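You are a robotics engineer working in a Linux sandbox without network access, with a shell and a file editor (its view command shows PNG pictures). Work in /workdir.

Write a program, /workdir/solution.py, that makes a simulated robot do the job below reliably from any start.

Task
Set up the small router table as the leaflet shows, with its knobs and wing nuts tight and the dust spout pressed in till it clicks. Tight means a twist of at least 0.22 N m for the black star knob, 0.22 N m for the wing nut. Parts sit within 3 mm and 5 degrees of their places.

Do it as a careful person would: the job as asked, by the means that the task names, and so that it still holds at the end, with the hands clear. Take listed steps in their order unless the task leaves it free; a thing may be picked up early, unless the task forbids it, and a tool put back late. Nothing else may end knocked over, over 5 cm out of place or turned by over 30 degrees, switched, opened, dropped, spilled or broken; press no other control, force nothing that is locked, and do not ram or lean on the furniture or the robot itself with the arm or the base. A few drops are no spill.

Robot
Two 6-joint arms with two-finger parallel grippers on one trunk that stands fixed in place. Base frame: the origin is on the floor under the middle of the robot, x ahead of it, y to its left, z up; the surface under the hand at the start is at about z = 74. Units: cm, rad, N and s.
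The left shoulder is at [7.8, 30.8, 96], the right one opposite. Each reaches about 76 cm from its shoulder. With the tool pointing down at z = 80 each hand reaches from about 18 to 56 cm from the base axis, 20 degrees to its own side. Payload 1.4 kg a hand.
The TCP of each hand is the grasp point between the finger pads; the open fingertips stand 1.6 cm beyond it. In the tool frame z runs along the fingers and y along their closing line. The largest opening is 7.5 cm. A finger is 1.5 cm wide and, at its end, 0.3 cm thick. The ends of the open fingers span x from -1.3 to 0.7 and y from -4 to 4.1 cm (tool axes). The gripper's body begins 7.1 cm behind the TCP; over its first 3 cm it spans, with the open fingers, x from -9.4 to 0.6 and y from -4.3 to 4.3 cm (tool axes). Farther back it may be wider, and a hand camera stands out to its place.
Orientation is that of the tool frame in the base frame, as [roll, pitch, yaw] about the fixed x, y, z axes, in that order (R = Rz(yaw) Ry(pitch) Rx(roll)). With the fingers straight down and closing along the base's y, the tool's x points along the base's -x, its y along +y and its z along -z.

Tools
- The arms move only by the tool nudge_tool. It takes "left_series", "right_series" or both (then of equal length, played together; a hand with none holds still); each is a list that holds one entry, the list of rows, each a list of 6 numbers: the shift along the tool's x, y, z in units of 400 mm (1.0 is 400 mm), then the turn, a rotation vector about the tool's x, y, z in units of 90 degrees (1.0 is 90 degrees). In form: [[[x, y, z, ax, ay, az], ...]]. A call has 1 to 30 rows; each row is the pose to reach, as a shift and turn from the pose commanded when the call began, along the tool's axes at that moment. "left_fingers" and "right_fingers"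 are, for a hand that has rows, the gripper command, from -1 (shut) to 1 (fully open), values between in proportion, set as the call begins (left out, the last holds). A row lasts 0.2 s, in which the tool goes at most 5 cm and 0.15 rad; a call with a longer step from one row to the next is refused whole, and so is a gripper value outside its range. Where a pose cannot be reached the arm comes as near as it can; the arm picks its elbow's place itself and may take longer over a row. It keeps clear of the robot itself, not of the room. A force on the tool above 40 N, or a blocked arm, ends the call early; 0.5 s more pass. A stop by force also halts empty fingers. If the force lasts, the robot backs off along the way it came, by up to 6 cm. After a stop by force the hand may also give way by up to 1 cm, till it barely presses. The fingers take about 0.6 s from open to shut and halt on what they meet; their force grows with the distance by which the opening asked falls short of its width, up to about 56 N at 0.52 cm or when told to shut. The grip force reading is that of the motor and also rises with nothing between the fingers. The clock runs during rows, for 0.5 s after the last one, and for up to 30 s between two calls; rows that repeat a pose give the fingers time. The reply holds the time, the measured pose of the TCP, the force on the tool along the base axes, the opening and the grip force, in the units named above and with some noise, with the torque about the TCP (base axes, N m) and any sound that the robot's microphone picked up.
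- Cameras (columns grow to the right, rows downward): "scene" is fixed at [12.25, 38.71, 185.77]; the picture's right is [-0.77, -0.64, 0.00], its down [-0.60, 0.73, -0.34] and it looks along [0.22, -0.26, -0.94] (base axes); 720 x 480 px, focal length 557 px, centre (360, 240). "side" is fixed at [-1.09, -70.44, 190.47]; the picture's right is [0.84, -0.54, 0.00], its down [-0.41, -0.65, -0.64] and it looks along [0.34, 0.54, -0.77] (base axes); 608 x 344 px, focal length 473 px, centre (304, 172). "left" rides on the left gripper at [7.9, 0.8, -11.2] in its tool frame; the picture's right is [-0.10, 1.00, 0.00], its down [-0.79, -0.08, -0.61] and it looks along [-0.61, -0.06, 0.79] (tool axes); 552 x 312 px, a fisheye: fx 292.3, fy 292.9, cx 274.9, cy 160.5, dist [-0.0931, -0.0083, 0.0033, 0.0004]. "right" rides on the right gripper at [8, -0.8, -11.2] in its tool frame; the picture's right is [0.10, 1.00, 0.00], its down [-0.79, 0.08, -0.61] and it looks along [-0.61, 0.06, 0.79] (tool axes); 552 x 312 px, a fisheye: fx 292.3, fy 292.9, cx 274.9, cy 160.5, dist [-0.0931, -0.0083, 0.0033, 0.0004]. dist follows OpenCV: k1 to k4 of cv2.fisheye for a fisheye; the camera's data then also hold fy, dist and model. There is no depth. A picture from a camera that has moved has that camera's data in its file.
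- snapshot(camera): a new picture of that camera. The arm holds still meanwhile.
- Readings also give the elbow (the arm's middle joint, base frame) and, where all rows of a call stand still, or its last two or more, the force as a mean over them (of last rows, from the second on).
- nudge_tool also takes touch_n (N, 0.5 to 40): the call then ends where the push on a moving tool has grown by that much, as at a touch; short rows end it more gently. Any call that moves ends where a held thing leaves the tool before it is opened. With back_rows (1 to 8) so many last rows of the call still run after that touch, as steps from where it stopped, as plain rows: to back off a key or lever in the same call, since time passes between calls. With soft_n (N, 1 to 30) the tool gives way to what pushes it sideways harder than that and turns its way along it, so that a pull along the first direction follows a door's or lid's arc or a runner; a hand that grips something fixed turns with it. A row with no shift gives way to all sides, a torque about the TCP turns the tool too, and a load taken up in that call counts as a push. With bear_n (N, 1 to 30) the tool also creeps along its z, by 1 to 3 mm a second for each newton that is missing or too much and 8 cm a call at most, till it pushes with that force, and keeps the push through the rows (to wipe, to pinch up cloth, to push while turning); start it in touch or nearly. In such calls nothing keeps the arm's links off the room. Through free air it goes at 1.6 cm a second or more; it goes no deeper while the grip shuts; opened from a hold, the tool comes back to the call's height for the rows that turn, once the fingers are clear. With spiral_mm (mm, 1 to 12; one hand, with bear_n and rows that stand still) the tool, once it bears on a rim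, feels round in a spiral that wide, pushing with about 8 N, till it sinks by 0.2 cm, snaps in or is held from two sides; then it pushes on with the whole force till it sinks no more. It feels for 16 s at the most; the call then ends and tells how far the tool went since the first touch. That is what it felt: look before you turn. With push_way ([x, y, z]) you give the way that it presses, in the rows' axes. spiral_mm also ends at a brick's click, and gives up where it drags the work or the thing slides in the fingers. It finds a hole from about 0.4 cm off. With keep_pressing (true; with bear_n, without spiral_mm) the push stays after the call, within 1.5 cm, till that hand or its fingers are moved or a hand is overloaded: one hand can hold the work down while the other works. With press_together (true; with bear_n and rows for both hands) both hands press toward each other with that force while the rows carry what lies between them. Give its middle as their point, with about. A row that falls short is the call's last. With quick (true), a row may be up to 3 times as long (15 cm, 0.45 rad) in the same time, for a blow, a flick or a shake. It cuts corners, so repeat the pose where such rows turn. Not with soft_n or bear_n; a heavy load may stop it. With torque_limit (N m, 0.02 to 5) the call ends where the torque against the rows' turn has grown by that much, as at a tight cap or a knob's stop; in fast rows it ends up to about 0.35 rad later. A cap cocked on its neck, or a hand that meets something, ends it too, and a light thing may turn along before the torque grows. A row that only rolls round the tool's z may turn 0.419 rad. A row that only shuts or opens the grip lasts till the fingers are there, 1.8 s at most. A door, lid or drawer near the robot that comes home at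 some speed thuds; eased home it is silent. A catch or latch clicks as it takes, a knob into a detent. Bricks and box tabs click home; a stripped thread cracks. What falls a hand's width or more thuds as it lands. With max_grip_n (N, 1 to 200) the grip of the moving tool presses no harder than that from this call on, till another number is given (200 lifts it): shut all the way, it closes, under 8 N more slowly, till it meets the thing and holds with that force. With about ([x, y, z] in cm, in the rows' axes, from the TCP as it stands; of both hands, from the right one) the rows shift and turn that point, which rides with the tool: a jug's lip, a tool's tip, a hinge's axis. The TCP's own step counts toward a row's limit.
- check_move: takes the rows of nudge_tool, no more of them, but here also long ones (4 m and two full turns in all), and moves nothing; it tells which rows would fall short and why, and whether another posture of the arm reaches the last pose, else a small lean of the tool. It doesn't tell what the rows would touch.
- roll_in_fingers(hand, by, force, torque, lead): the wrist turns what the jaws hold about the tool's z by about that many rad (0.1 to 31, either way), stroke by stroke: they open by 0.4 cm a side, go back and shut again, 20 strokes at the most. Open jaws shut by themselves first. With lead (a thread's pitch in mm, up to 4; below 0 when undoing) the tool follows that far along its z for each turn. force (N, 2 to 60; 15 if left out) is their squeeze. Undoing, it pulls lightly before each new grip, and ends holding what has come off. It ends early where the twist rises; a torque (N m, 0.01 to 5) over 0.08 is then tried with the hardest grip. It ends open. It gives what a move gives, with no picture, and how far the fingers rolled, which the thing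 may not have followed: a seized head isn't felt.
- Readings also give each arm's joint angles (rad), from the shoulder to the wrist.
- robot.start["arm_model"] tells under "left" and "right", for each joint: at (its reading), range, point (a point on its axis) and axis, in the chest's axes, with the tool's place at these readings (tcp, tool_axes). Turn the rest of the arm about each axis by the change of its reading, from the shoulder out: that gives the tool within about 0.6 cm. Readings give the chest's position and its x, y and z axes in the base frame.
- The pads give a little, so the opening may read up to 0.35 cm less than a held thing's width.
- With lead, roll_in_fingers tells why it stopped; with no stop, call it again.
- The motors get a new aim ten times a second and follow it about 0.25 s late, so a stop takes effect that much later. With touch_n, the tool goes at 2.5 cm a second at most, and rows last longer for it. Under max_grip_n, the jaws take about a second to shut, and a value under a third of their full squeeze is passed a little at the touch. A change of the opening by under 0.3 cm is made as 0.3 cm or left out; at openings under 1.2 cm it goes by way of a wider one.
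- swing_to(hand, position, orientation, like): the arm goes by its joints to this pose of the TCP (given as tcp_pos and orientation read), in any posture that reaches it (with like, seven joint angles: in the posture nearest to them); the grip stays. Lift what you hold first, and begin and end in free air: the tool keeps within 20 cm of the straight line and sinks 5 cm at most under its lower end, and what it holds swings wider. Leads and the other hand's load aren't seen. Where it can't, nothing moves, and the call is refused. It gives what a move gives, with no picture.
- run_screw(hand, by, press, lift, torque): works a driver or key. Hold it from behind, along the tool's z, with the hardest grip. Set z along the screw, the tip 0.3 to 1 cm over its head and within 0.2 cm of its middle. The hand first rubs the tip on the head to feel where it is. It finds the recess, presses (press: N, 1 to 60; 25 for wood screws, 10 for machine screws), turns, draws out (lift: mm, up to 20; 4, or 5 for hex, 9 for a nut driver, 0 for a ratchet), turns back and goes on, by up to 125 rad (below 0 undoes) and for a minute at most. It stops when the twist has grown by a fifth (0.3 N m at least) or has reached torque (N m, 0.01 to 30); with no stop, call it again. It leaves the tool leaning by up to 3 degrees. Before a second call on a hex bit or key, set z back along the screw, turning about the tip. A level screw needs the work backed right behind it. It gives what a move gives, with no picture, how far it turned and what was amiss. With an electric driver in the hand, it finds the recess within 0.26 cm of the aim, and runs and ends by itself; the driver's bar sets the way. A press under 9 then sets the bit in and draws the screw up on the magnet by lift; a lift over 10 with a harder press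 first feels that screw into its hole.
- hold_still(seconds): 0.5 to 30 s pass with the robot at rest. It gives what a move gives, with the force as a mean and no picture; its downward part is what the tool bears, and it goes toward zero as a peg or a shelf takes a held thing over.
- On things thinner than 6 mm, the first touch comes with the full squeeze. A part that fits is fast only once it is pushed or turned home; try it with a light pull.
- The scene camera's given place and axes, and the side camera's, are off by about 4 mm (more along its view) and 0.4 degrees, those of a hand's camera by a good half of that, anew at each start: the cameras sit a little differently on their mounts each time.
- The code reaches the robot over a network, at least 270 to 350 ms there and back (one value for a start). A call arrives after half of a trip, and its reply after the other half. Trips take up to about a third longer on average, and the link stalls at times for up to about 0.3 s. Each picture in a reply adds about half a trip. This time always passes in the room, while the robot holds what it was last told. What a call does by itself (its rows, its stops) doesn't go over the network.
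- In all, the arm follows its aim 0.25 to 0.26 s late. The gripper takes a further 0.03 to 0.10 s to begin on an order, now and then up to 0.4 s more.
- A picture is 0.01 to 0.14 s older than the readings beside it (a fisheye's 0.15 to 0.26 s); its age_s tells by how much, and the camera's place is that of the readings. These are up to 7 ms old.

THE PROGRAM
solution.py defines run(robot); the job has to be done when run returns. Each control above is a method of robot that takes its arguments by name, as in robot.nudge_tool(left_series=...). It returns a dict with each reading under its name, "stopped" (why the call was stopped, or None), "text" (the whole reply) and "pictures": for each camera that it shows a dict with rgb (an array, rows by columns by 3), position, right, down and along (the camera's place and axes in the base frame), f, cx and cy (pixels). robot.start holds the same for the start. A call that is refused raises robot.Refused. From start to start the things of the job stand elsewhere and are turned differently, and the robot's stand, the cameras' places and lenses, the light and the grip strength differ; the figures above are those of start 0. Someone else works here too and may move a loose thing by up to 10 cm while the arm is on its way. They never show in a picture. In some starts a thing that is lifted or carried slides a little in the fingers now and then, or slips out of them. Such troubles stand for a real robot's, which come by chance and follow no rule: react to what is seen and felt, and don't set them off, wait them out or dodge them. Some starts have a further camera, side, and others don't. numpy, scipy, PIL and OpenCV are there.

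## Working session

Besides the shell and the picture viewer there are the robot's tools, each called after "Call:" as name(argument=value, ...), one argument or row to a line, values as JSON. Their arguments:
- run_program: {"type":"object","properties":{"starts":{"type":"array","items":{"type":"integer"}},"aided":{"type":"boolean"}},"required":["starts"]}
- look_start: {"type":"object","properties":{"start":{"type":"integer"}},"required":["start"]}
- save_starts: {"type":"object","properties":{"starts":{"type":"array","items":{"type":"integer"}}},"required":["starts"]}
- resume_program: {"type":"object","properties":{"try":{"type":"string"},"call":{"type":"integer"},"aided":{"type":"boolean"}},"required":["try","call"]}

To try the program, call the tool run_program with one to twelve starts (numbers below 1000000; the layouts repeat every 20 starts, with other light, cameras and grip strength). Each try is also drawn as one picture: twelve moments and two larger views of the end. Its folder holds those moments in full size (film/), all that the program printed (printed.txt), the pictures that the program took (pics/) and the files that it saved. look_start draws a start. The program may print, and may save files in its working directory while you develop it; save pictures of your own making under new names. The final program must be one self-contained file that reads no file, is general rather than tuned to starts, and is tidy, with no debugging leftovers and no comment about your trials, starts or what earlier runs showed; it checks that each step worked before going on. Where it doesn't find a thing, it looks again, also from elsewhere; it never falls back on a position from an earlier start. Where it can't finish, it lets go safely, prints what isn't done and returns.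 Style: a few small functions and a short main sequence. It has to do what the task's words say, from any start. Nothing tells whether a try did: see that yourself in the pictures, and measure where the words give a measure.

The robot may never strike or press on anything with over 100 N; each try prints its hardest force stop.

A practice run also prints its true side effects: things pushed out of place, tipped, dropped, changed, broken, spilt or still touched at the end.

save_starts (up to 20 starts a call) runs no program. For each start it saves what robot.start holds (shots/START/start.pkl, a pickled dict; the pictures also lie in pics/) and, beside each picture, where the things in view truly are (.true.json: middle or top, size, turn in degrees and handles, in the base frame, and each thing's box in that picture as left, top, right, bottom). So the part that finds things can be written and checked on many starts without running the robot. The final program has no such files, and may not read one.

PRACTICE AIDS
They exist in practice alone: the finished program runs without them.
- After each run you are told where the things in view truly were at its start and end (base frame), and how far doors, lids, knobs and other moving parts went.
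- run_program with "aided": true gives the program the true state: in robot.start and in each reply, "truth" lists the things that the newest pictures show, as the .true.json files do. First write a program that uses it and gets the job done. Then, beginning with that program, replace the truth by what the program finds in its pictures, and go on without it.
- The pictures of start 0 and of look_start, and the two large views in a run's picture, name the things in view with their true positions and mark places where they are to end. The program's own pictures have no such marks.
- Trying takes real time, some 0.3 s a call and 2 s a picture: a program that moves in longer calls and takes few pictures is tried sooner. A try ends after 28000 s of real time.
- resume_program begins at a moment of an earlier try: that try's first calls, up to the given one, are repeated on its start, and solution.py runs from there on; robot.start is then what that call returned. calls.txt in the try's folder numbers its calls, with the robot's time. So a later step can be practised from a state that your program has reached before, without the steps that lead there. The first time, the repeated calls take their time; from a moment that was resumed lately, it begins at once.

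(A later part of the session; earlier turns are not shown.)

```bash
cd /workdir && cat src/a_geo.py src/d_kin.py src/e_arm.py
```

```text
"""Sets up the small router table. Units are cm, rad and N; a pose is a 4 x 4 matrix."""
from collections import Counter
from contextlib import suppress
from functools import cached_property

import cv2
import numpy as np
from numpy import pi
from numpy.linalg import inv, norm
from scipy.linalg import block_diag
from scipy.ndimage import binary_fill_holes
from scipy.optimize import least_squares
from scipy.spatial import ConvexHull
from scipy.spatial.transform import Rotation

BENCH, TOP = 74.0, 82.2  # heights of the bench and of the router table's top
X, Y, Z = np.eye(3)


# ---------------------------------------------------------------- poses

def shift(x=0, y=0, z=0):
    T = np.tile(np.eye(4), np.broadcast(x, y, z).shape + (1, 1))
    T[..., 0, 3], T[..., 1, 3], T[..., 2, 3] = x, y, z
    return T


def turn(axis, angle=1.0):
    v = np.asarray(angle, float)[..., None] * axis
    T = np.tile(np.eye(4), v.shape[:-1] + (1, 1))
    T[..., :3, :3] = Rotation.from_rotvec(v.reshape(-1, 3)).as_matrix().reshape(v.shape + (3,))
    return T


def pose(position, rotation):
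    T = shift(*position)
    T[:3, :3] = rotation.as_matrix()
    return T


def at(T, points):
    return np.asarray(points, float) @ T[..., :3, :3].swapaxes(-1, -2) + (T[..., None, :3, 3] if T.ndim > 2 else T[:3, 3])


def moved(T, step):
    """T shifted by step[:3] and turned about its own origin by step[3:]."""
    return shift(*(T[:3, 3] + step[:3])) @ turn(step[3:]) @ shift(*-T[:3, 3]) @ T


def between(A, B):
    return np.r_[B[:3, 3] - A[:3, 3], Rotation.from_matrix(B[:3, :3] @ A[:3, :3].T).as_rotvec()]


def level(T, like):
    """T with the height and the slant of another pose."""
    R = T[:3, :3] @ like[:3, :3].T
    U = turn(Z, np.arctan2(R[1, 0] - R[0, 1], R[0, 0] + R[1, 1])) @ like
    U[:2, 3] = T[:2, 3]
    return U


def slid(T, ray, rise):
    """T moved along a line of sight, so that it rises by so much."""
    return shift(*ray * rise / ray[2]) @ T


def combinations(*ranges):
    return [grid.ravel() for grid in np.meshgrid(*ranges)]


def unit(v):
    return v / (norm(v, axis=-1, keepdims=True) + 1e-12)


def ring(r, x=0, y=0, n=20):
    a = np.arange(n) * 2 * pi / n
    return np.c_[x + r * np.cos(a), y + r * np.sin(a)]


def oblong(x0, x1, y0, y1):
    return np.array([[x0, y0], [x1, y0], [x1, y1], [x0, y1]], float)


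def inside(outline, points):
    """How far the points lie within a convex outline on the bench."""
    sides = ConvexHull(outline).equations
    return -(points[..., :2] @ sides[:, :2].T + sides[:, 2]).max(-1)


DOWN = turn(Y, pi)


# ---------------------------------------------------------------- the arms

UPPER, FORE, KINK, WRIST = 26.4, 25.22, .2404, 7.39
TOOL = shift(4.4, 0, 16.63)
LOW, HIGH = np.array([-2.5, -1.5, .25, -1.53, -1.53, -2.05]), np.array([2.5, 2.05, 3.05, 1.53, 1.53, 2.05])
PLAY = np.array([1.5, 1.5, .7, 2, 2.2, 1.2]) / 1000
FINGER = [(1.6, -.55, .3), (0, -1.9, .55), (-2.9, -5.6, 1.5), (-4.3, -9.4, 2.3), (-7.1, -9.4, 2.3)]  # z, back edge, thickness
TIPS = np.array([[-.5, 0, 1.5], [.6, 0, 1.5]])  # the corners of the fingers' ends
FRICTION = np.array([[7.5, 18, 15, 22, 20, 15], [7.5, 23, 22, 23, 19, 15]]) / 1000  # how far the joints trail, each way


def links(q):
    """The frames of the shoulder, the elbow, the wrist and the hand, from the arm's foot."""
    q = np.moveaxis(q, -1, 0)
    shoulder = turn(Z, q[0]) @ shift(2, 0, 0) @ turn(Y, q[1])
    elbow = shoulder @ shift(z=UPPER) @ turn(Y, q[2] - KINK)
    wrist = elbow @ shift(z=FORE) @ turn(Y, q[3] + KINK)
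    return shoulder, elbow, wrist, wrist @ shift(z=WRIST) @ turn(X, q[4]) @ turn(Z, q[5]) @ TOOL


def joints(T):
    """The joint angles that put the hand at T; beyond its reach the elbow's angle falls below KINK."""
    x, y, z = np.moveaxis((T @ inv(TOOL))[..., :3, 3], -1, 0)
    R = np.moveaxis(turn(Z, -np.arctan2(y, x)) @ T, (-2, -1), (0, 1))
    pitch = np.arctan2(R[0, 2], R[2, 2]) % (2 * pi)
    r, z = np.hypot(x, y) - 2 - WRIST * np.sin(pitch), z - WRIST * np.cos(pitch)
    cos = (r * r + z * z - UPPER ** 2 - FORE ** 2) / (2 * UPPER * FORE)
    bend = np.arccos(cos.clip(-1, 1))
    shoulder = np.arctan2(r, z) - np.arctan2(FORE * np.sin(bend), UPPER + FORE * np.cos(bend))
    elbow = bend + KINK - (cos - 1).clip(0)
    return np.stack([np.arctan2(y, x), shoulder, elbow, pitch - shoulder - elbow,
                     -np.arcsin(R[1, 2].clip(-1, 1)), np.arctan2(R[1, 0], R[1, 1])], -1)


def gripper(width):
    """The fingers at this opening and the gripper's body, in the hand's frame."""
    body = Body(1).solid([(x, y, z) for x in (-9.4, .9) for y in (-4.3, 4.3) for z in (-7.1, -10)])
    for side in (-1, 1):
        for pair in zip(FINGER, FINGER[1:]):
            body.solid([(x, side * (width / 2 + y), z) for z, back, thick in pair for x in (back - .1, .75) for y in (0, thick)])
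    return body


def gripper_balls(width):
    """Balls (x, y, z, radius) that fill the fingers, the gripper's body, its camera and the wrist. They are the more
    generous the farther they are from the fingertips."""
    rows = [(1.35, -.6, .15), (.6, -1.4, .22), (-.5, -2.6, .35), (-1.8, -4.3, .6), (-3.2, -6.6, .95), (-5.3, -9.7, 1.3)]
    fingers = [(x, side * (width / 2 + r), z, r) for z, back, r in rows for x in np.linspace(back + r, .7 - r, 4) for side in (-1, 1)]
    body = [(x, y, -9, 2.3) for x in (-7.8, -4.4, -1) for y in (-2.6, 0, 2.6)]
    return np.array(fingers + body + [(-4.4, 0, -13, 4.2), (-4.4, 0, -19, 4.2), (3.5, 0, -14, 2), *((8.5, y, -11.4, 2.1) for y in (-1.6, 1.6))])


class Trouble(Exception):
    """Something that keeps a step from being done as planned."""


class Arm:
    """An arm and what is known of its errors: six joint offsets, the foot's shift and tilt, the camera's mount."""
    STIFFNESS = np.array([80, 80, 80, 10, 10, 10]) * 100  # N cm per rad

    def __init__(self, robot, name):
        self.robot, self.name, start = robot, name, robot.start
        self.foot = shift(*np.add(start['chest position'], [*start['arm_model'][name]['point'][0][:2], 0]))
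        self.error = np.r_[.005, .01, .005, np.zeros(7), -.012, np.zeros(7)]
        self.known = within(.012, .01, .015, .05, .035, .04, 1.5, .8, .35, .004, .007, .001, *[.25] * 3, *[.004] * 3)
        self.friction, self.held, self.spurned = FRICTION.copy(), None, []
        self.read(start)
        self.mount = inv(self.foot @ links(self.q)[3]) @ View(start['pictures'][name]).T
        self.aim, self.field = self.q, self.view(start, np.eye(4), 7.5)

    def read(self, reply):
        T = pose(reply[self.name + '_tcp_pos'], Rotation.from_euler('xyz', reply[self.name + '_orientation']))
        self.q, self.width, self.reply = joints(inv(self.foot) @ T), reply[self.name + '_width'], reply
        if self.held and 'snap' in str(reply.get('heard')):
            self.held.clicked = True

    def angles(self):
        return self.q - PLAY * np.tanh((self.aim - self.q) / .004)

    def base(self):
        return moved(self.foot, self.error[6:12])

    def hand(self):
        """Where the hand truly is."""
        return self.base() @ links(self.angles() + self.error[:6])[3]

    def camera(self, error=None):
        error = self.error if error is None else error
        return moved(self.foot, error[6:12]) @ links(self.angles() + error[:6])[3] @ moved(self.mount, error[12:])

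    def doubt(self, T):
        """How far off, as a covariance, the camera may see a thing at T."""
        steps = [between(T, self.camera() @ inv(self.camera(self.error + change)) @ T) for change in np.linalg.cholesky(inv(self.known)).T]
        return np.transpose(steps) @ steps

    def solve(self, T):
        return joints(inv(self.base()) @ T) - self.error[:6]

    def distance(self, points):
        return norm(points[..., :2] - self.base()[:2, 3], axis=-1)

    def bearing(self, point):
        return np.arctan2(*(point - self.foot[:3, 3])[1::-1])

    def dislike(self, q):
        """A cost for postures like those in which something went wrong."""
        return sum(2 * np.exp(-3 * ((q - other) ** 2).sum(-1)) for other in self.spurned)

    def view(self, reply, hand, width):
        """The picture from the hand's camera, with its true pose and with the gripper masked out."""
        view = View(reply['pictures'][self.name])
        view.T, view.free[-70:, 150:-130] = hand @ moved(self.mount, self.error[12:]), False
        view.blank(gripper(width), hand, 3)
        return view

    def look(self):
        return self.view(self.robot.snapshot(camera=self.name), self.hand(), self.width)

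    def learn(self, view, seen, trust, T, doubt):
        """Updates the errors from a thing that the view puts at seen, and that is at T within doubt."""
        weight = np.linalg.cholesky(inv(inv(trust) + inv(within(*np.hypot(doubt, [.08] * 3 + [.003] * 3))))).T
        prior, sight = np.linalg.cholesky(self.known).T, inv(view.T) @ seen
        fit = least_squares(lambda error: np.r_[prior @ (error - self.error), weight @ between(T, self.camera(error) @ sight)],
                            self.error, x_scale=np.diag(self.known) ** -.5)
        log('learn', self.name, round(fit.cost, 1), between(T, seen) * [10, 10, 10, 1e3, 1e3, 1e3])  #dev
        if fit.cost < 12:
            self.error, self.known = fit.x, fit.jac.T @ fit.jac
        view.T = self.camera()
        return view.T @ sight

    def settle(self):
        """Makes the measured pose the commanded one."""
        T, self.aim = self.foot @ links(self.q)[3], self.q
        with suppress(self.robot.Refused):
            self.read(self.robot.swing_to(hand=self.name, position=T[:3, 3].tolist(),
                                          orientation=Rotation.from_matrix(T[:3, :3]).as_euler('xyz').tolist()))

    def send(self, aims, opening):
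        """Commands these joint angles, a row each."""
        aims = np.vstack([self.aim, np.clip(aims, LOW, HIGH)])
        hands = links(aims)[3]
        counts = [int(max(norm(d[:3]) / 4.4, norm(d[3:]) / .13, abs(change).max() / .13)) + 1
                  for d, change in zip(map(between, hands, hands[1:]), np.diff(aims, axis=0))]
        aims = np.vstack([np.linspace(a, b, n + 1)[1:] for a, b, n in zip(aims, aims[1:], counts)])
        fingers = {} if opening is None else {self.name + '_fingers': min(opening / 3.75 - 1, 1)}
        for part in np.array_split(aims, (len(aims) + 29) // 30):
            rows = [(between(np.eye(4), T) / np.repeat([40, pi / 2], 3)).tolist() for T in inv(links(self.aim)[3]) @ links(part)[3]]
            try:
                self.read(self.robot.nudge_tool(**{self.name + '_series': [rows]}, **fingers))
            except self.robot.Refused as refusal:
                raise Trouble(str(refusal))
            self.aim, reply = part[-1], self.reply
            record(self)  #dev
            if reply['stopped'] or any('out of reach' in key for key in reply):
                log('STOP', {k: v for k, v in reply.items() if k != 'text' and isinstance(v, str)}, rd(self))  #dev
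                self.settle()
                raise Trouble(f'the {self.name} arm was stopped')

    def jacobian(self, q):
        hands = links(q + np.vstack([np.zeros(6), 1e-5 * np.eye(6)]))[3]
        return np.array([between(hands[0], T) for T in hands[1:]]).T / 1e-5

    def follow(self, path, push=0 * Z, opening=None):
        """Takes the joints along a path, leading them by their friction and by their give under a load.
        Gives the way that each joint went last."""
        last, way, aims = self.angles(), np.zeros(6), []
        force = push + Z * (self.held.kind.weight if self.held else 0)
        for q in path:
            moving = abs(q - last) > .001
            way, last = np.where(moving, np.sign(q - last), way), np.where(moving, q, last)
            out = links(q)[2][:2, 3] @ [np.cos(q[0]), np.sin(q[0])] - 24
            up, down = self.friction + np.outer([.0005, .0008], np.eye(6)[1]) * out
            aims.append(q + (up - down) / 2 + way * (up + down) / 2 + force @ self.jacobian(q)[:3] / self.STIFFNESS)
        self.send(aims + aims[-1:], opening)
        log('   follow', self.name, len(path), 'miss', between(self.base() @ links(path[-1] + self.error[:6])[3], self.hand()) * [10, 10, 10, 1e3, 1e3, 1e3])  #dev
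        return way

    def straight(self, T, speed):
        """The joints' path that takes the hand straight to T, at about so many cm a row."""
        start = self.hand()
        step = between(start, T)
        shares = eased(max(norm(step[:3]), 30 * norm(step[3:])) / speed)
        return self.solve(np.array([moved(start, step * share) for share in shares]))

    def line(self, T, speed=3):
        """Moves the hand through free air, and learns the joints' friction from how far they fall short."""
        path, start = self.straight(T, speed), self.angles()
        way = self.follow(path) * (abs(path[-1] - start) > .005)
        self.friction += .3 * ((path[-1] - self.angles()) * way).clip(-.01, .01) * [way > 0, way < 0]
        self.friction = self.friction.clip(.5 * FRICTION, 1.5 * FRICTION)

    def press(self, T, push=0 * Z, speed=.5):
        """Moves the hand where it meets something, adding a push."""
        self.follow(self.straight(T, speed), push)

    def relax(self):
        self.follow([self.angles()])

    def holds(self):
        """Tells whether what the fingers grip stands a light pull."""
        start = self.hand()
        self.press(shift(z=.8) @ start)
        log('pull', self.hand()[2, 3] - start[2, 3], rd(self))  #dev
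        if self.hand()[2, 3] - start[2, 3] > .4:
            return False
        self.press(start)
        return True

    def grip(self, opening):
        try:
            self.send([self.aim] * 2, opening)
        except Trouble:  # the arm sprang back as the fingers let go
            self.send([self.aim] * 2, opening)


def eased(rows):
    t = np.linspace(0, 1, int(1.5 * rows) + 3)[1:]
    return t * t * (3 - 2 * t)
```

```bash
cd /workdir && cat src/f_kinds.py src/h_plan.py
```

```text
# ---------------------------------------------------------------- the things of the job

class Kind:
    """A kind of thing: its colour, its turns that change nothing, the ways it can lie (the usual ones first),
    where to grip it, how far it slides home, and how far the tool may lean for that."""

    def __init__(self, colour, symmetry, rests=((X, 0),), usual=1, grips=(), travel=0, lean=.8, weight=0):
        self.colour, self.spins = np.array(colour), turn(Z, np.arange(symmetry) * 2 * pi / symmetry)
        self.rests, self.usual = [turn(*rest) for rest in rests], usual
        self.grips, self.travel, self.lean, self.weight = grips, travel, lean, weight

    def lying(self, rest, step):
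        """The poses in which it lies in this way, turned in steps of this angle."""
        return turn(Z, np.arange(0, 6.28 / (len(self.spins) if abs(rest[2, 2]) > .999 else 1), step)) @ rest


# A colour is log(red / green), log(blue / green) and log(green), less the bench's, then how far each may stray.
# A grip is its middle (x, y, z), the direction in which the fingers close, its width and how poor it is.
WHITE, BLACK = (.23, .16, .8, .13, .15, .5), (.22, .18, -.6, .12, .15, .65)
KINDS = dict(
    table=Kind(WHITE, 1), leaflet=Kind((.25, .05, .7, .16, .25, .55), 1), rack=Kind((.45, -.1, .05, .18, .22, .4), 2),
    stud=Kind(WHITE, 24, grips=[(0, 0, .6, X, .6, 0)]),
    fence=Kind((.29, -.1, .55, .13, .2, .65), 1, travel=2.7, weight=2.5,
               grips=[(0, -.8, 2.5, X, 6, 0), (0, -4, 4.45, Y, 1.4, .6), *((x, -4, 3.3, Y, 1.4, 1.5) for x in (-5, 5))]),
    washer=Kind(WHITE, 24, grips=[(0, 0, .4, X, 2.4, 0)], travel=1.5),
    knob=Kind(BLACK, 6, [(X, 0), (X, pi), (X, 1)], grips=[(0, 0, 1.8, X, 3.6, 0)], travel=.7, lean=.3),
    spout=Kind(BLACK, 24, [(Y, 0), (Y, 1.65), (Y, pi)], 2, [(0, 0, 3.2, Y, 3.4, 0)], travel=1.2, lean=.2),
    riser=Kind((.46, -.15, .45, .16, .22, .45), 2, grips=[(0, 0, .6, Y, 3.6, 0)], travel=3),
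    featherboard=Kind((.42, -.9, .5, .25, .6, .6), 1, grips=[(0, 0, .6, Y, 5.6, 0)], travel=1.8),
    nut=Kind((.23, .13, .1, .13, .2, 1.4), 2, [(X, 0), (X, pi / 2), (X, 1.99)], 3, travel=.5, lean=.3,
             grips=[(0, 0, 1.6, X, 3.6, 0), (0, 0, .85, Z, 1.7, 1.5)]),
    guard=Kind((.72, -.55, .05, .3, .75, .7), 1, [(X, .37), (X, 0), (X, -pi / 2), (X, 2.46)], travel=1.2,
               grips=[(x, 1.3, 2.7, Y, 1.4, abs(x) / 9) for x in (-2.2, 0, 2.2)]),
    block=Kind((1, .08, -.3, .45, .22, .7), 2, [(Y, 0), (Y, pi / 2), (Y, .8), (Y, pi), (X, pi / 2)], 3, travel=1.2,
               grips=[(0, 0, 2.5, X, 2.8, 0), (0, 0, 2.5, Y, 4.8, .1)]))

FENCE = shift(0, 5.25, 0)
STEPS = [('fence', FENCE), ('washer', shift(11, 7.15, 1.2)), ('washer', shift(-11, 7.15, 1.2)),
         ('knob', shift(11, 7.15, 2)), ('knob', shift(-11, 7.15, 2)), ('spout', FENCE @ shift(0, -.1, 2.4)),
         ('riser', shift(0, -7.68, 0)), ('featherboard', shift(0, -6.48, 1.2)),
         ('nut', shift(3.5, -7.68, 2.4)), ('nut', shift(-3.5, -7.68, 2.4)),
         ('guard', FENCE @ shift(0, -5.3, 3.6)), ('block', shift(-12.5, -3.2, -1.2))]
THREADS = dict(knob=.125, nut=.09)  # their pitches
STUDS = np.array([(3.5, -7.68, 1.4), (-3.5, -7.68, 1.4), (11, 7.15, 1.3), (-11, 7.15, 1.3)])


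class Thing:
    """Something on the bench or, with T in the hand's frame, in a hand. The score tells how clearly it was seen."""
    fast = clicked = False  # on its way home, it no longer comes off; it has clicked home
    turned = 0  # how far it has been screwed on

    def __init__(self, name, T, score=1):
        self.name, self.T, self.score, self.body, self.kind = name, T, score, SHAPES[name], KINDS.get(name)

    def middle(self):
        return self.body.middle(self.T)

    def ground(self):
        return TOP if self.body.floor(self.T) > TOP - 1 else BENCH

    def gaps(self, points, radii=0):
        flat = at(inv(self.T), points.reshape(-1, 3))
        return self.body.gaps(flat, np.broadcast_to(radii, points.shape[:-1]).ravel()).reshape(points.shape[:-1])


class Shop:
    """The arms, the steps still to do and all that is known to be about."""

    def __init__(self, robot):
        self.robot, self.arms, self.steps = robot, [Arm(robot, 'left'), Arm(robot, 'right')], list(STEPS)
        self.things, self.table, self.bench, self.cameras = [Thing('trunk', np.eye(4))], None, None, {}

    def others(self, *these):
        return [thing for thing in self.things if thing not in these]

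    def named(self, *names):
        return [thing for thing in self.things if thing.name in names]

    def loose(self):
        return self.named(*dict(STEPS))

    def lacking(self):
        wanted = Counter(['rack'] + [name for name, _ in self.steps])
        return list((wanted - Counter(thing.name for thing in self.things)).elements())

    def nearest(self, point):
        return min(self.arms, key=lambda arm: arm.distance(point))

    def cover(self, thing):
        """What may hide the thing in a picture."""
        held = [(arm.held.body, arm.hand() @ arm.held.T) for arm in self.arms if arm.held and arm.held is not thing]
        return held + [(other.body, other.T) for other in self.others(thing) if other.kind]


# ---------------------------------------------------------------- planning

LEAD = 1.8  # how much wider than a grip the fingers open
PLUMB = unit(np.array([-4.4, 0, -24]))  # the way from the TCP to the wrist, in the hand's frame
SIGHT = np.geomspace([1, 1e-3, -1], [8, 1e-3, -14], 10)  # the camera's line of sight


def gaps_to(things, points, radii=0):
    return np.min([thing.gaps(points, radii) for thing in things], 0)


def clearances(arm, q, balls, things):
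    """For each posture, the least gap from the arm and its balls to the things, and that to the bench."""
    _, elbow, wrist, hand = (arm.base() @ T for T in links(q + arm.error[:6]))
    points = np.concatenate([at(hand, balls[:, :3]), at(wrist, [[0, 0, 0]]), at(elbow, [[0, 0, 11], [0, 0, 18]])], -2)
    radii = np.r_[balls[:, 3], 4, 4, 4]
    return gaps_to(things, points, radii).min(-1), (points[..., 2] - radii).min(-1) - BENCH


def strain(q):
    """How awkward postures are: near the joints' ends or near full stretch."""
    room = np.minimum(q - LOW, HIGH - q)
    return np.where(room.min(-1) < .025, np.inf, (60 * (.12 - room).clip(0) ** 2).sum(-1) + 20 * (.85 - q[..., 2]).clip(0) ** 2)


def grasps(part):
    """The hand's poses in the part's frame, with their widths and costs."""
    found = []
    for *middle, way, width, cost in part.kind.grips:
        for flip in (0, pi)[:1 + (len(part.kind.spins) == 1 or way is Z)]:
            G = shift(*middle) @ turn(np.cross(Y, way), pi / 2) @ turn(Z, flip) @ DOWN @ turn(Y, np.arange(-35, 35) * .09) @ shift(.1, 0, -.9)
            balls = gripper_balls(width + .6)
            gaps = Thing(part.name, np.eye(4)).gaps(at(G, balls[:, :3]), balls[:, 3])
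            found += [(g, width, cost) for g in G[gaps.min(1) > 0]]
    return [np.array(column) for column in zip(*found)]


def hands_at(part, T, G):
    """The hand's poses for grasps G of the part at T, raised till the fingertips clear what it rests on."""
    hands = T @ G
    return shift(z=(part.body.floor(T) + .05 - at(hands, TIPS)[..., 2].min(-1)).clip(0)) @ hands


def grasp_costs(arm, part, poses, things, choice, rise=0):
    """The costs of taking the part and those of putting it down, each by pose, by spin of the part and by grasp.
    With rise, the part must come down so far."""
    G, widths, poor = choice
    poses = poses[:, None] @ part.kind.spins
    up = np.einsum('psi,gij->psgj', poses[..., 2, :3], G[:, :3, :3])
    costs, lean = np.full(up.shape[:3], np.inf), np.arccos((up @ PLUMB).clip(-1, 1))
    p, s, g = np.nonzero((lean < (part.kind.lean if rise else 1.1)) & (abs(up[..., 1]) < .55))
    hands = hands_at(part, poses[p, s], G[g])
    q = arm.solve(hands)
    cost = strain(q) + poor[g] + lean[p, s, g] ** 2 * (12 if rise else 1) + 3 * up[p, s, g, 1] ** 2
    cost += strain(arm.solve(shift(z=rise) @ hands @ shift(z=-4))) + strain(arm.solve(shift(z=rise + 2) @ hands @ shift(z=-1)))
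    cost += .3 * (q[:, 5] + .2).clip(0) * (rise and part.name in THREADS) + arm.dislike(q)
    cost += 3 * (gaps_to(things, at(hands, SIGHT)).min(1) < .3)
    for width in set(widths):
        chosen = np.isfinite(cost) & (widths[g] == width)
        if chosen.any():
            balls = gripper_balls(min(width + LEAD * .7, 7.5))
            gap, bench = clearances(arm, q[chosen], np.vstack([balls, balls[32:] - [0, 0, 4, 0]]), things)
            cost[chosen] += np.where((gap < 0) | (bench < -.2), np.inf, 2 * (1 - gap).clip(0) ** 2 + 5 * (-bench).clip(0))
    costs[p, s, g] = cost
    return np.array([costs + 15 * (.55 - up @ unit(SIGHT[-1])).clip(0) ** 2, costs])  # a flat view tells little


def stages(shop, part, things):
    """Free poses where the part may be put down: in reach of the left arm, of both arms, and of the right one."""
    lying = np.vstack([part.kind.lying(rest, pi / 8) for rest in part.kind.rests[:min(part.kind.usual, 2)]])
    spots = plane(shop.bench.min(0), shop.bench.max(0), BENCH + 1, 2.5).reshape(-1, 3)
    spots = spots[(gaps_to(things, spots) > 2.5) & (inside(shop.bench, spots) > 3.5) & (spots[:, 0] < 62)]
    poses = part.body.resting(shift(*np.moveaxis(spots[:, None] - part.body.middle(lying), -1, 0)) @ lying)
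    points = at(poses, part.body.edges[::len(part.body.edges) // 30, :3])
    room = np.minimum(gaps_to(things, points), inside(shop.bench, points) - 1).min(2)
    left, right = ((abs(arm.distance(spots) - 40) - 6).clip(0) for arm in shop.arms)
    chosen = [shop.table.T @ shift(x) @ turn(Z, [0, pi] * (part.name == 'fence')) for x in (-4, 4)]  # between the studs
    for far in (left, np.maximum(left, right)) * 6 + (right,) * 2:
        best = (room.max(1) - .04 * far ** 2 - 99 * (room.max(1) < 1.5)).argmax()
        chosen.append(poses[best][room[best] > 1.5])
        room[norm(spots - spots[best], axis=1) < 4] = 0
    return np.vstack(chosen)


def first_leg(shop, part, goal, keep_off=(), ignored=()):
    """The cheapest way to the goal, by the bench if need be; without a goal, to any free spot. Gives the first arm,
    its grasp, the width, where the part goes and whether that is the goal; or None."""
    things, choice = shop.others(part, *ignored), grasps(part)
    poses = np.array([part.T, *stages(shop, part, things + list(keep_off))])
    costs = np.array([grasp_costs(arm, part, poses, things, choice) for arm in shop.arms])
    left = np.zeros(len(poses))
    if goal is not None:
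        final = grasp_costs(shop.arms[0], part, goal[None], things, choice, part.kind.travel)
        costs, poses = np.concatenate([costs, [final, final + np.inf]], 2), np.vstack([poses, [goal]])
        left = np.r_[left + np.inf, 0]
    takes, puts = costs.min(3).swapaxes(0, 1)
    for _ in range(4):
        onward = puts + left[:, None] + 1.5
        left = np.minimum(left, (takes + onward[:, 1:].min(1, initial=np.inf, keepdims=True)).min((0, 2)))
    total = takes[:, :1] + onward[:, 1:]
    if np.isinf(total.min(initial=np.inf)):
        log('plan', part.name, 'NONE', part.middle(), 'take', takes[:, 0].min(1), 'goal', puts[0, -1].min(), len(poses))  #dev
        return None
    a, stage, g = np.unravel_index(total.argmin(), total.shape)
    take, put = part.kind.spins[costs[a, [0, 1], [0, stage + 1], :, g].argmin(1)]
    log('plan', part.name, part.middle()[:2], len(poses), 'cost', total.min().round(1), shop.arms[a].name, 'first', takes[a, 0, g].round(1), 'to', 'goal' if goal is not None and stage == len(poses) - 2 else poses[stage + 1][:2, 3], puts[a, stage + 1, g].round(1), 'lean', *(np.degrees(np.arccos(-(T @ choice[0][g])[2, 2])).round() for T in (part.T @ take, poses[stage + 1] @ put)))  #dev
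    return shop.arms[a], take @ choice[0][g], choice[1][g], poses[stage + 1] @ put @ inv(take), goal is not None and stage == len(poses) - 2


def curve(knots, t):
    return np.c_[(1 - t) ** 3, 3 * t * (1 - t) ** 2, 3 * t * t * (1 - t), t ** 3] @ knots


def route(shop, arm, end):
    """Joint angles along a short way to the end that keeps the hand, and what it holds, clear of the things."""
    start, rng, balls = arm.angles(), np.random.default_rng(0), gripper_balls(arm.width)
    if arm.held:
        outline = at(arm.held.T, arm.held.body.edges[::9, :3])
        balls = np.vstack([balls, np.c_[outline, np.full(len(outline), .1)]])
    knots = np.tile([start, start, end, end], (70, 1, 1))
    knots[:, 1:3] += np.array([[1], [-1]]) * (end - start) * rng.uniform(0, .4, (70, 2, 1)) ** 1.5
    knots[1:, 1:3, 1:4] += rng.uniform(0, 1, (69, 2, 1)) * (rng.normal([.1, 1.2, 1.1], .25, (69, 2, 3)) - knots[1:, 1:3, 1:4])
    for spread in (.15, .1, .1, .05, .05):
        knots[:, 1:3] = knots[:, 1:3].clip(LOW + .05, HIGH - .05)
        paths = curve(knots, np.r_[0, eased(11)])
        gaps = np.minimum(*clearances(arm, paths, balls, shop.things))
        lengths = norm(np.diff(paths, axis=1) * [45, 45, 35, 25, 25, 25], axis=2).sum(1)
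        costs = lengths + 10 * ((3.5 - gaps).clip(0) ** 2).sum(1) + 300 * (.8 - gaps).clip(0).sum(1)
        if arm.held:
            costs += 5 * (3 - inside(shop.bench, (arm.foot @ links(paths)[3])[..., :3, 3])).clip(0).sum(1)
        best = costs.argmin()
        chosen, gaps, length = knots[best].copy(), gaps[best], lengths[best]
        if gaps[3:-3].min() > 2.5 and not arm.held:
            break
        knots[:] = chosen
        knots[1:, 1:3] += rng.normal(0, spread, (69, 2, 6))
    log('route', arm.name, (arm.foot @ links(end)[3])[:3, 3], 'len', length.round(), 'gap', gaps[[0, -1]], gaps[1:-1].min().round(1))  #dev
    if gaps.min() < min(0, gaps[0] - .2) or np.minimum(end - LOW, HIGH - end).min() < -.03:
        raise Trouble(f'there is no free way for the {arm.name} arm')
    return curve(chosen, eased(length / 4.5))


def park(shop, arm):
    q = np.array([np.sign(arm.foot[1, 3]) * 1.4, .1, 1.55, 1.4, 0, 0])
    if abs(arm.angles() - q).max() > .2:
        arm.follow(route(shop, arm, q))


def travel(shop, arm, T, opening=None):
    """Takes the hand to T, with the other arm out of the way."""
    park(shop, shop.arms[arm is shop.arms[0]])
    arm.width = min(opening or arm.width, 7.5)
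    arm.follow(route(shop, arm, arm.solve(T)), opening=opening)


def viewpoint(shop, arm, points, distance, posture=None):
    """A pose of the hand from which its camera sees the points from about so far: steeply, or with this roll and lean."""
    rolls, leans, sides, far, down = combinations(np.arange(-4, 5) * .42, np.arange(-1, 6) * .19, (-.4, 0, .4), np.arange(7) * 3 + distance, (.33, .5))
    middle = points.mean(0)
    hands = shift(*middle) @ turn(Z, arm.bearing(middle) + sides) @ turn(Y, -leans) @ DOWN @ turn(Z, rolls)
    hands = hands @ shift(far * np.sin(down) - 8, 0, 11.2 - far * np.cos(down))
    q, eyes = arm.solve(hands), (hands @ arm.mount)[:, :3, 3]
    cost = strain(q) + arm.dislike(q) + far / 12 + sides ** 2 + 4 * (1 - arm.field.shows(at(inv(hands), points)).mean(1))
    cost += (rolls - posture[0]) ** 2 + 3 * (leans - posture[1]) ** 2 if posture else .1 * rolls ** 2 - 5 * unit(eyes - middle)[:, 2]
    cost += (3 - np.minimum(*clearances(arm, q, gripper_balls(7.5), shop.things))).clip(0) ** 2 * 3
    for thing in shop.named('table', 'leaflet', 'fence'):
        if thing.gaps(middle) > .3:
            cost += 5 * thing.body.hides(at(inv(thing.T), middle), at(inv(thing.T), eyes), -.5)
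    return hands[cost.argmin()]
```

```bash
cd /workdir && cat src/i_see.py src/j_hand.py
```

```text
# ---------------------------------------------------------------- keeping track of the things

SURE = .45  # the score of a thing that was seen clearly


def note(shop, view, area, below=2):
    """Replaces the parts in an area that the view should show, if their score is below this, by those it does show."""
    shot('note', view, shop.things[0], None)  #dev
    for thing in shop.named('table', 'leaflet'):
        view.blank(thing.body, thing.T)
    for part in shop.loose():
        shown = inside(area, part.middle()) > 0 and view.shows(at(part.T, part.body.edges[:, :3])).mean() > .8
        if part.score < below * shown and part.ground() == BENCH:
            shop.things.remove(part)
    for part in shop.loose():
        view.blank(part.body, part.T)
    names = [name for name, _ in shop.steps] + ['rack']
    found = [thing for thing in find(view, names, area) if thing.score > SURE]
    for _ in range(2):
        for thing in found:
            if thing.name != 'rack' or not shop.named('rack'):
                shop.things.append(thing)
            view.blank(thing.body, thing.T)
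            log('   noted', thing.name, thing.middle(), round(thing.score, 2), np.array(thing.dev), off(thing.name, thing.T))  #dev
        found = find(view, shop.lacking(), area)


def place_table(shop, view, camera):
    """Finds the table in a fixed camera's view; the first time, the view is set right by it."""
    poses = [level(seen.T, shift(z=TOP)) for seen in find(view, ['table'], shop.bench) if seen.score > SURE]
    if poses and not shop.table:
        shop.table = Thing('table', poses[0])
        shop.things.append(shop.table)
    if shop.table:
        table, trust = shop.table, within(2, 2, .6, .007, .007, .1)
        poses = [table.T] + [T @ turn(Z, pi * (T[:3, 0] @ table.T[:3, 0] < 0)) for T in poses]
        seen, share, _ = max((locate(view, table.body, T, trust, trust) for T in poses), key=lambda fit: fit[1])
        log('table seen', camera, round(share, 2), between(table.T, seen))  #dev
        if share > .5 and camera not in shop.cameras:
            view.T = shop.cameras[camera] = table.T @ inv(seen) @ view.T
        elif share > .5 and camera == 'scene' and norm(between(seen, table.T) * [1, 1, 0, 0, 0, 15]) > .7:
            table.T = level(seen, table.T)


def survey(shop):
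    """Looks over the bench with the fixed cameras."""
    for arm in shop.arms:
        park(shop, arm)
    for camera, below in (('scene', 2), ('side', SURE)):
        if camera in shop.robot.start['pictures']:
            view = View(shop.robot.snapshot(camera=camera)['pictures'][camera])
            view.T = shop.cameras.get(camera, view.T)
            shop.bench = bench_outline(view) if shop.bench is None else shop.bench
            place_table(shop, view, camera)
            if camera in shop.cameras:
                view.blank(shop.table.body, shop.table.T)
                for leaflet in find(view, ['leaflet'], shop.bench):
                    if leaflet.score > SURE and (camera == 'scene' or not shop.named('leaflet')):
                        shop.things = shop.others(*shop.named('leaflet')) + [leaflet]
                note(shop, view, work_area(shop), below)
    if not shop.named('leaflet'):
        raise Trouble('the router table and its leaflet are not to be seen')


def work_area(shop):
    """The part of the bench that belongs to this job."""
    near = oblong(0, 100, *(shop.table.T[1, 3] + [-70, 58]))
    return cv2.intersectConvexConvex(shop.bench.astype('f4'), near.astype('f4'))[1][:, 0]


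def sight_table(shop, arm, view, doubt=.1):
    """Places the table in the view, and learns from it; it may have moved by doubt. Gives its pose, or None."""
    table, spread = shop.table, np.array([doubt, doubt, .01, 0, 0, doubt / 12])
    loosely = inv(2 * arm.doubt(table.T) + inv(within(*np.hypot(1.5 * spread, [.3] * 3 + [.01] * 3))))
    seen, share, trust = locate(view, table.body, table.T, loosely, loosely, shop.cover(table))
    log('table', arm.name, 'share', round(share, 2), 'sd', np.diag(inv(trust)) ** .5 * [10, 10, 10, 1e3, 1e3, 1e3])  #dev
    shot('table', view, table, seen)  #dev
    if share > .6:
        seen = arm.learn(view, seen, trust, table.T, spread)
        table.T = level(seen, table.T) if doubt else table.T
        return seen


def look_at_table(shop, arm, doubt, posture=(0, 0)):
    middle = shop.table.T[:3, 3]
    travel(shop, arm, viewpoint(shop, arm, middle + unit(arm.foot[:3, 3] - middle) * [[4, 4, 0]], 22, posture), 7.5)
    return sight_table(shop, arm, arm.look(), doubt) is not None


def calibrate(shop, arm):
    """Learns the arm's errors from looking at the table in several postures."""
    postures = (0, 0), (1.2, 0), (1.2, .5), (0, .55), (-1.2, .5), (-1.2, 0)
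    if sum(look_at_table(shop, arm, 0, posture) for posture in postures) < 2:
        raise Trouble(f'the {arm.name} camera does not find the table')


def look_at(shop, points, radius, distance):
    point = points.mean(0)
    arm = shop.nearest(point)
    travel(shop, arm, viewpoint(shop, arm, points, distance), 7.5)
    note(shop, arm.look(), cv2.intersectConvexConvex(work_area(shop), ring(radius, *point[:2]).astype('f4'))[1][:, 0])
    return arm


def examine(shop, part):
    """Looks at a part from close by. Gives it as it is seen now, or None."""
    if part.ground() == TOP:
        return part if part.score > 0 else shop.things.remove(part)
    point, size = part.middle(), part.body.size()
    log('examine', part.name, point)  #dev
    part.score = -1
    arm = look_at(shop, point + 1.2 * (at(part.T, part.body.edges[::7, :3]) - point), 8 + size / 4, 16 + size / 3)
    near = [thing for thing in shop.named(part.name) if norm(thing.middle() - point) < 11]
    if not near:
        arm.spurned.append(arm.q)
    return min(near, key=lambda thing: norm(thing.middle() - point), default=None)


def take_stock(shop, names):
    """Checks the doubtful parts, then goes over the bench with the hands' cameras while one of these is lacking."""
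    for part in shop.loose():
        if part.score < SURE and part in shop.things:
            examine(shop, part)
    area = work_area(shop)
    points = plane(area.min(0) + 7, area.max(0), BENCH + 1, 13).reshape(-1, 3)
    for point in points[(gaps_to(shop.named('table', 'leaflet'), points) > -4) & (inside(area, points) > 0)]:
        if set(names) & set(shop.lacking()) and shop.nearest(point).distance(point) < 78:
            log('sweep', point, shop.lacking())  #dev
            with suppress(Trouble):
                look_at(shop, np.c_[ring(6, *point[:2]), np.full(20, point[2])], 15, 25)


def seek(shop, name):
    """A part of this kind, seen from close by; what lies on it or hides it is moved away first."""
    for _ in range(4):
        if not shop.named(name):
            survey(shop)
            take_stock(shop, [name])
        for part in sorted(shop.named(name), key=lambda part: shop.arms[0].distance(part.middle()))[:1]:
            seen = examine(shop, part)
            over = [other for other in shop.loose() if other is not seen and other.gaps(part.middle()) < 2]
            if over and not (seen and seen.score > SURE):
                stow(shop, over[0], [Thing(name, shift(x, y) @ part.T) for x, y in ring(4, n=6)])
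                seen = examine(shop, part)
            if seen:
                return seen
    raise Trouble(f'no {name} is to be found')


def sight_part(shop, arm, part):
    """Places a lying part more exactly, from where the hand is."""
    view = arm.look()
    seen, share, trust = locate(view, part.body, part.T, within(.35, .35, .15, .015, .015, .06), ASTRAY, shop.cover(part))
    log('part', part.name, 'share', round(share, 2), 'moved', between(part.T, seen) * [10, 10, 10, 57, 57, 57], 'truth', off(part.name, seen))  #dev
    shot('part', view, part, seen)  #dev
    if share < .3:
        part.score = -1
        raise Trouble(f'the {part.name} is not where it was')
    rest = min((level(seen, rest) for rest in part.kind.rests), key=lambda T: norm(between(T, seen)[3:]))
    part.T = arm.learn(view, seen, trust, part.body.resting(rest, part.ground()), [9, 9, .15, .05, .05, 9])


def sight_held(arm, view):
    """Places the held part in the hand, where it may have slid."""
    part, hand = arm.held, arm.hand()
    axes = np.kron(np.eye(2), hand[:3, :3])
    firm, loose = (axes @ within(*spread) @ axes.T for spread in ((.15, .1, .12, .012, .03, .012), (.5, .1, .4, .015, .15, .015)))
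    seen, share, _ = locate(view, part.body, hand @ part.T, firm, loose, prior=hand @ part.gripped)
    log('held', part.name, 'share', round(share, 2), 'moved', between(part.T, inv(hand) @ seen) * [10, 10, 10, 57, 57, 57], 'truth', off(part.name, seen), 'w', arm.width)  #dev
    shot('held', view, part, seen)  #dev
    if share < .25 or arm.width < .6:
        raise Trouble(f'the {part.name} is not in the hand as it should be')
    part.T = inv(hand) @ seen
    if norm(between(part.T, part.gripped) * [1, 1, 1, 3, 3, 3]) > .35:
        part.gripped = part.T


# ---------------------------------------------------------------- moving things about

def approach(shop, arm, part, G, width):
    """Puts the open fingers round a part for grasp G, looking at it on the way."""
    travel(shop, arm, hands_at(part, part.T, G) @ shift(z=-4), width + LEAD)
    sight_part(shop, arm, part)
    arm.line(hands_at(part, part.T, G) @ shift(z=-2.2))
    sight_part(shop, arm, part)
    arm.line(hands_at(part, part.T, G), 1)


def back_off(arm, opening):
    arm.grip(opening)
    arm.line(arm.hand() @ shift(z=-4), 1.5)


def seize(shop, arm, part, G, width):
    approach(shop, arm, part, G, width)
    arm.grip(0)
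    log('grip', part.name, arm.width, rd(arm))  #dev
    if abs(arm.width - width) > .55:
        back_off(arm, width + LEAD)
        raise Trouble(f'the fingers missed the {part.name}')
    aimed = between(np.eye(4), inv(arm.hand()) @ part.T @ G)
    part.origin = part.T
    part.gripped = part.T = shift(aimed[0], 0, aimed[2]) @ turn(Y, aimed[4]) @ inv(G)
    shop.things.remove(part)
    arm.held = part


def pick(shop, arm, part, G, width):
    seize(shop, arm, part, G, width)
    arm.line(shift(z=2) @ arm.hand() @ shift(z=-1), 1.5)
    sight_held(arm, arm.look())


def release(shop, arm):
    part, opening = arm.held, arm.width + 1.3
    part.T, arm.held = arm.hand() @ part.T, None
    shop.things.append(part)
    back_off(arm, opening)


def put(shop, arm, T):
    """Sets the held part down on the bench."""
    part = arm.held
    travel(shop, arm, shift(z=2) @ T @ inv(part.T) @ shift(z=-1))
    with suppress(Trouble):
        sight_held(arm, arm.look())
    arm.line(shift(z=.6) @ T @ inv(part.T), 1.5)
    arm.press(shift(z=-.15) @ T @ inv(part.T))
    release(shop, arm)
    part.T = level(part.T, T)


def handhold(part, step):
    """A point on top of the part's bulk; on a long part, near the end that leads in this step."""
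    bulk = max(part.body.corners, key=lambda corners: ConvexHull(corners).volume)
    columns = at(part.T, bulk.mean(0)) + np.arange(17)[:, None, None] * unit(step) + np.arange(5, -1, -.05)[:, None] * Z
    hits = part.gaps(columns) < 0
    column = max(hits.any(1).argmin() - 3, 0)
    return columns[column, hits[column].argmax()]


def best_drag(shop, arm, part):
    """A step along the bench that makes the part easier to take, and the hand's pose for it, from its fingertips."""
    things, outline = shop.others(part), at(part.T, part.body.edges[::5, :3])
    steps = at(turn(Z, np.arange(16) * pi / 8), np.outer([1.5, 3, 5, 7], X))
    room = np.minimum(gaps_to(things, outline + steps[:, :, None]), inside(shop.bench, outline + steps[:, :, None])).min(2)
    steps = steps[np.minimum.accumulate(room, 1) > min(.5, gaps_to(things, outline).min())]
    costs = grasp_costs(arm, part, shift(*steps.T) @ part.T, things, grasps(part))[0].min((1, 2)).clip(0, 5)
    costs += .3 * (arm.distance(part.middle() + steps) - 46).clip(0) + .05 * norm(steps, axis=1)
    rolls, leans, sides = combinations(np.arange(-6, 7) * .3, np.arange(-1, 15) * .09, np.arange(-3, 4) * .25)
    tools = turn(Z, arm.bearing(part.middle()) + sides) @ turn(Y, -leans) @ DOWN @ turn(Z, rolls)
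    tips = at(tools, [[-1.2, 0, 1.6], [.7, 0, 1.6]])
    tools = shift(*-tips[np.arange(len(tips)), tips[..., 2].argmin(1)].T) @ tools
    for step in steps[costs.argsort()[:20]]:
        q = arm.solve(shift(*(handhold(part, step) + np.array([0 * step, step, 2 * Z])).T)[:, None] @ tools)
        gap, bench = clearances(arm, q, gripper_balls(0), things)
        cost = (strain(q) + np.where((gap < .2) | (bench < .1), np.inf, (1 - gap).clip(0))).sum(0) + leans ** 2 + sides ** 2 + .1 * rolls ** 2
        if np.isfinite(cost.min()):
            log('drag', part.name, arm.name, step, 'cost', cost.min().round(1), 'roll lean side', np.array([rolls, leans, sides])[:, cost.argmin()], q[0, cost.argmin()])  #dev
            return step, tools[cost.argmin()]
    raise Trouble(f'the {part.name} is out of reach')


def drag(shop, part):
    """Draws a part along the bench, with the fingertips pressed on it."""
    arm = shop.nearest(part.middle())
    step, tool = best_drag(shop, arm, part)
    travel(shop, arm, shift(*(handhold(part, step) + 2 * Z)) @ tool, .01)
    with suppress(Trouble):
        sight_part(shop, arm, part)
    start = shift(*handhold(part, step)) @ tool
    arm.line(shift(z=.8) @ start, 1)
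    arm.press(start, -3 * Z)
    log('pressed', between(start, arm.hand()) * [10, 10, 10, 1e3, 1e3, 1e3], rd(arm))  #dev
    arm.press(shift(*step) @ start, -3 * Z, .8)
    arm.line(shift(*(step + 2 * Z)) @ start, 1)
    part.T = shift(*step) @ part.T


def carry(shop, part, goal, keep_off=()):
    """Takes the part toward the goal, and leaves it in the left hand once it is held fit to go there. Gives the goal as
    the part is turned. Without a goal, the part goes to a free spot."""
    for _ in range(12):
        leg = first_leg(shop, part, goal, keep_off)
        if leg is None:
            free(shop, part, goal)
        else:
            arm, G, width, target, last = leg
            pick(shop, arm, part, G, width)
            if last:
                return target
            put(shop, arm, target)
        name, part = part.name, examine(shop, part)
        if part is None:
            raise Trouble(f'the {name} is lost from sight')
        if leg and goal is None:
            return None
    raise Trouble(f'the {part.name} did not get where it should')


def free(shop, part, goal):
    """For a part with no way to its goal: moves a neighbour that is in the way, or else drags the part."""
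    near = sorted(set(shop.loose()) - {part}, key=lambda thing: part.gaps(thing.middle(), 20))[:3 * (goal is not None)]
    for count, neighbour in enumerate(near, 1):
        leg = first_leg(shop, part, goal, ignored=near[:count])
        if leg:
            return stow(shop, neighbour, [Thing(part.name, shift(x, y) @ T) for T in (part.T, leg[3]) for x, y in ring(4, n=6)])
    drag(shop, part)


def stow(shop, part, keep_off):
    part = examine(shop, part)
    if part:
        carry(shop, part, None, keep_off)


def hauled(T, studs, steps):
    """The poses that the table goes through as these studs are drawn by these steps; it trails behind."""
    poses = [T @ shift(*0 * studs.T)]
    for _ in range(6):
        arms = (poses[-1][:, :3, :3] @ studs[..., None])[..., 0] * [1, 1, 0]
        angles, pivots = np.cross(arms, steps / 6)[:, 2] / (16 ** 2 + (arms ** 2).sum(1)), poses[-1][:, :3, 3] + arms
        poses.append(shift(*(pivots + steps / 6).T) @ turn(Z, angles) @ shift(*-pivots.T) @ poses[-1])
    return np.stack(poses, 1)


def best_haul(shop):
    """How to draw the table so that the next places come within the left arm's reach: the stud, its step, the table's
    poses and the parts in the way. None if there is no need, or no way."""
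    arm, table, names = shop.arms[0], shop.table, [name for name, _ in shop.steps]
    reach = np.array([dict(fence=56, guard=56, block=56).get(name, 49) for name in names])
    fence_first = 'fence' in names and all(first_leg(shop, fence, table.T @ FENCE) for fence in shop.named('fence'))
    places, soon = [place[:3, 3] for _, place in shop.steps], 1 if fence_first else 4
    if 'riser' not in names or (arm.distance(at(table.T, places)) < reach)[:soon].all():
        return None
    studs = STUDS[[True, True, names.count('washer') > 1, 'washer' in names]]
    k, ways, lengths = combinations(np.arange(len(studs)), np.arange(36) * pi / 18, np.arange(0, 19, 2))
    studs, steps = studs[k], lengths[:, None] * turn(Z, ways)[:, :3, 0]
    poses = hauled(table.T, studs, steps)
    rim, beyond = at(poses, table.body.edges[:216:4, :3] - 7.6 * Z), (arm.distance(at(poses[:, -1], places)) - reach + 2).clip(0)
    cost = lengths / 4 + 3 * beyond[:, :soon].sum(1) + .5 * beyond.sum(1) + (arm.distance(at(table.T, studs)) - 52).clip(0)
    cost += (1 - inside(shop.bench, rim[:, -1]).min(1)).clip(0) ** 3 / 4 + 20 * poses[:, -1, 0, 0] ** 2
    blocking = {}
    for thing in shop.others(table):
        gaps = thing.gaps(rim).min(2)
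        blocking[thing] = gaps.min(1) < np.minimum(2, gaps[:, 0] - .1)
        cost += blocking[thing] * (5 if thing in shop.loose() and thing.name != 'fence' else 999)
    best = cost.argmin()
    log('haul', studs[best], steps[best], 'cost', cost[best].round(1), 'far', beyond[best].round(), 'yaw', np.degrees(between(table.T, poses[best, -1])[5]).round(), 'edge', inside(shop.bench, rim[best, -1]).min().round(1), [t.name for t in blocking if blocking[t][best]])  #dev
    if lengths[best]:
        return studs[best], steps[best], poses[best], [thing for thing in shop.loose() if blocking[thing][best]]


def haul(shop, stud, step):
    """Draws the table by a stud."""
    arm, handle = shop.arms[0], Thing('stud', shift(*at(shop.table.T, stud)))
    choice = grasps(handle)
    costs = grasp_costs(arm, handle, handle.T[None], shop.others(shop.table) + [bare(shop.table, stud)], choice)[1, 0]
    ends = shift(*step) @ handle.T @ handle.kind.spins[:, None] @ choice[0]
    costs += strain(arm.solve(ends))
    if np.isinf(costs.min()):
        raise Trouble('the table cannot be taken hold of')
    spin, g = np.unravel_index(costs.argmin(), costs.shape)
    G = handle.kind.spins[spin] @ choice[0][g]
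    travel(shop, arm, hands_at(handle, handle.T, G) @ shift(z=-4), 2.8)
    if sight_table(shop, arm, arm.look(), .3) is None:
        raise Trouble('the table is not where it was')
    start = hands_at(handle, shift(*at(shop.table.T, stud)), G)
    arm.line(start, 1)
    arm.grip(0)
    log('stud', arm.width)  #dev
    arm.press(shift(*step) @ start, 7 * unit(step), 1)
    log('hauled', between(shift(*step) @ start, arm.hand()) * [10, 10, 10, 1e3, 1e3, 1e3], rd(arm))  #dev
    arm.relax()
    shop.table.T = hauled(shop.table.T, stud[None], between(start, arm.hand())[None, :3] * [1, 1, 0])[0, -1]
    back_off(arm, 2.8)


def bare(table, stud):
    """The table without this stud."""
    rest = Thing('table', table.T)
    rest.body = Body(1)
    for corners in table.body.corners:
        if norm(corners.mean(0)[:2] - stud[:2]) > .1:
            rest.body.solid(corners)
    return rest


def bring_table(shop):
    """Draws the table nearer if need be, after clearing its way."""
    for _ in range(6):
        plan = best_haul(shop)
        if plan is None:
            return
        stud, step, poses, blocking = plan
        if blocking:
            stow(shop, blocking[0], [Thing('table', T @ shift(x, y)) for T in poses[2::2] for x, y in ring(2, n=4)])
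            continue
        haul(shop, stud, step)
        if not look_at_table(shop, shop.arms[0], 1):
            raise Trouble('the table is not where it should be')
```

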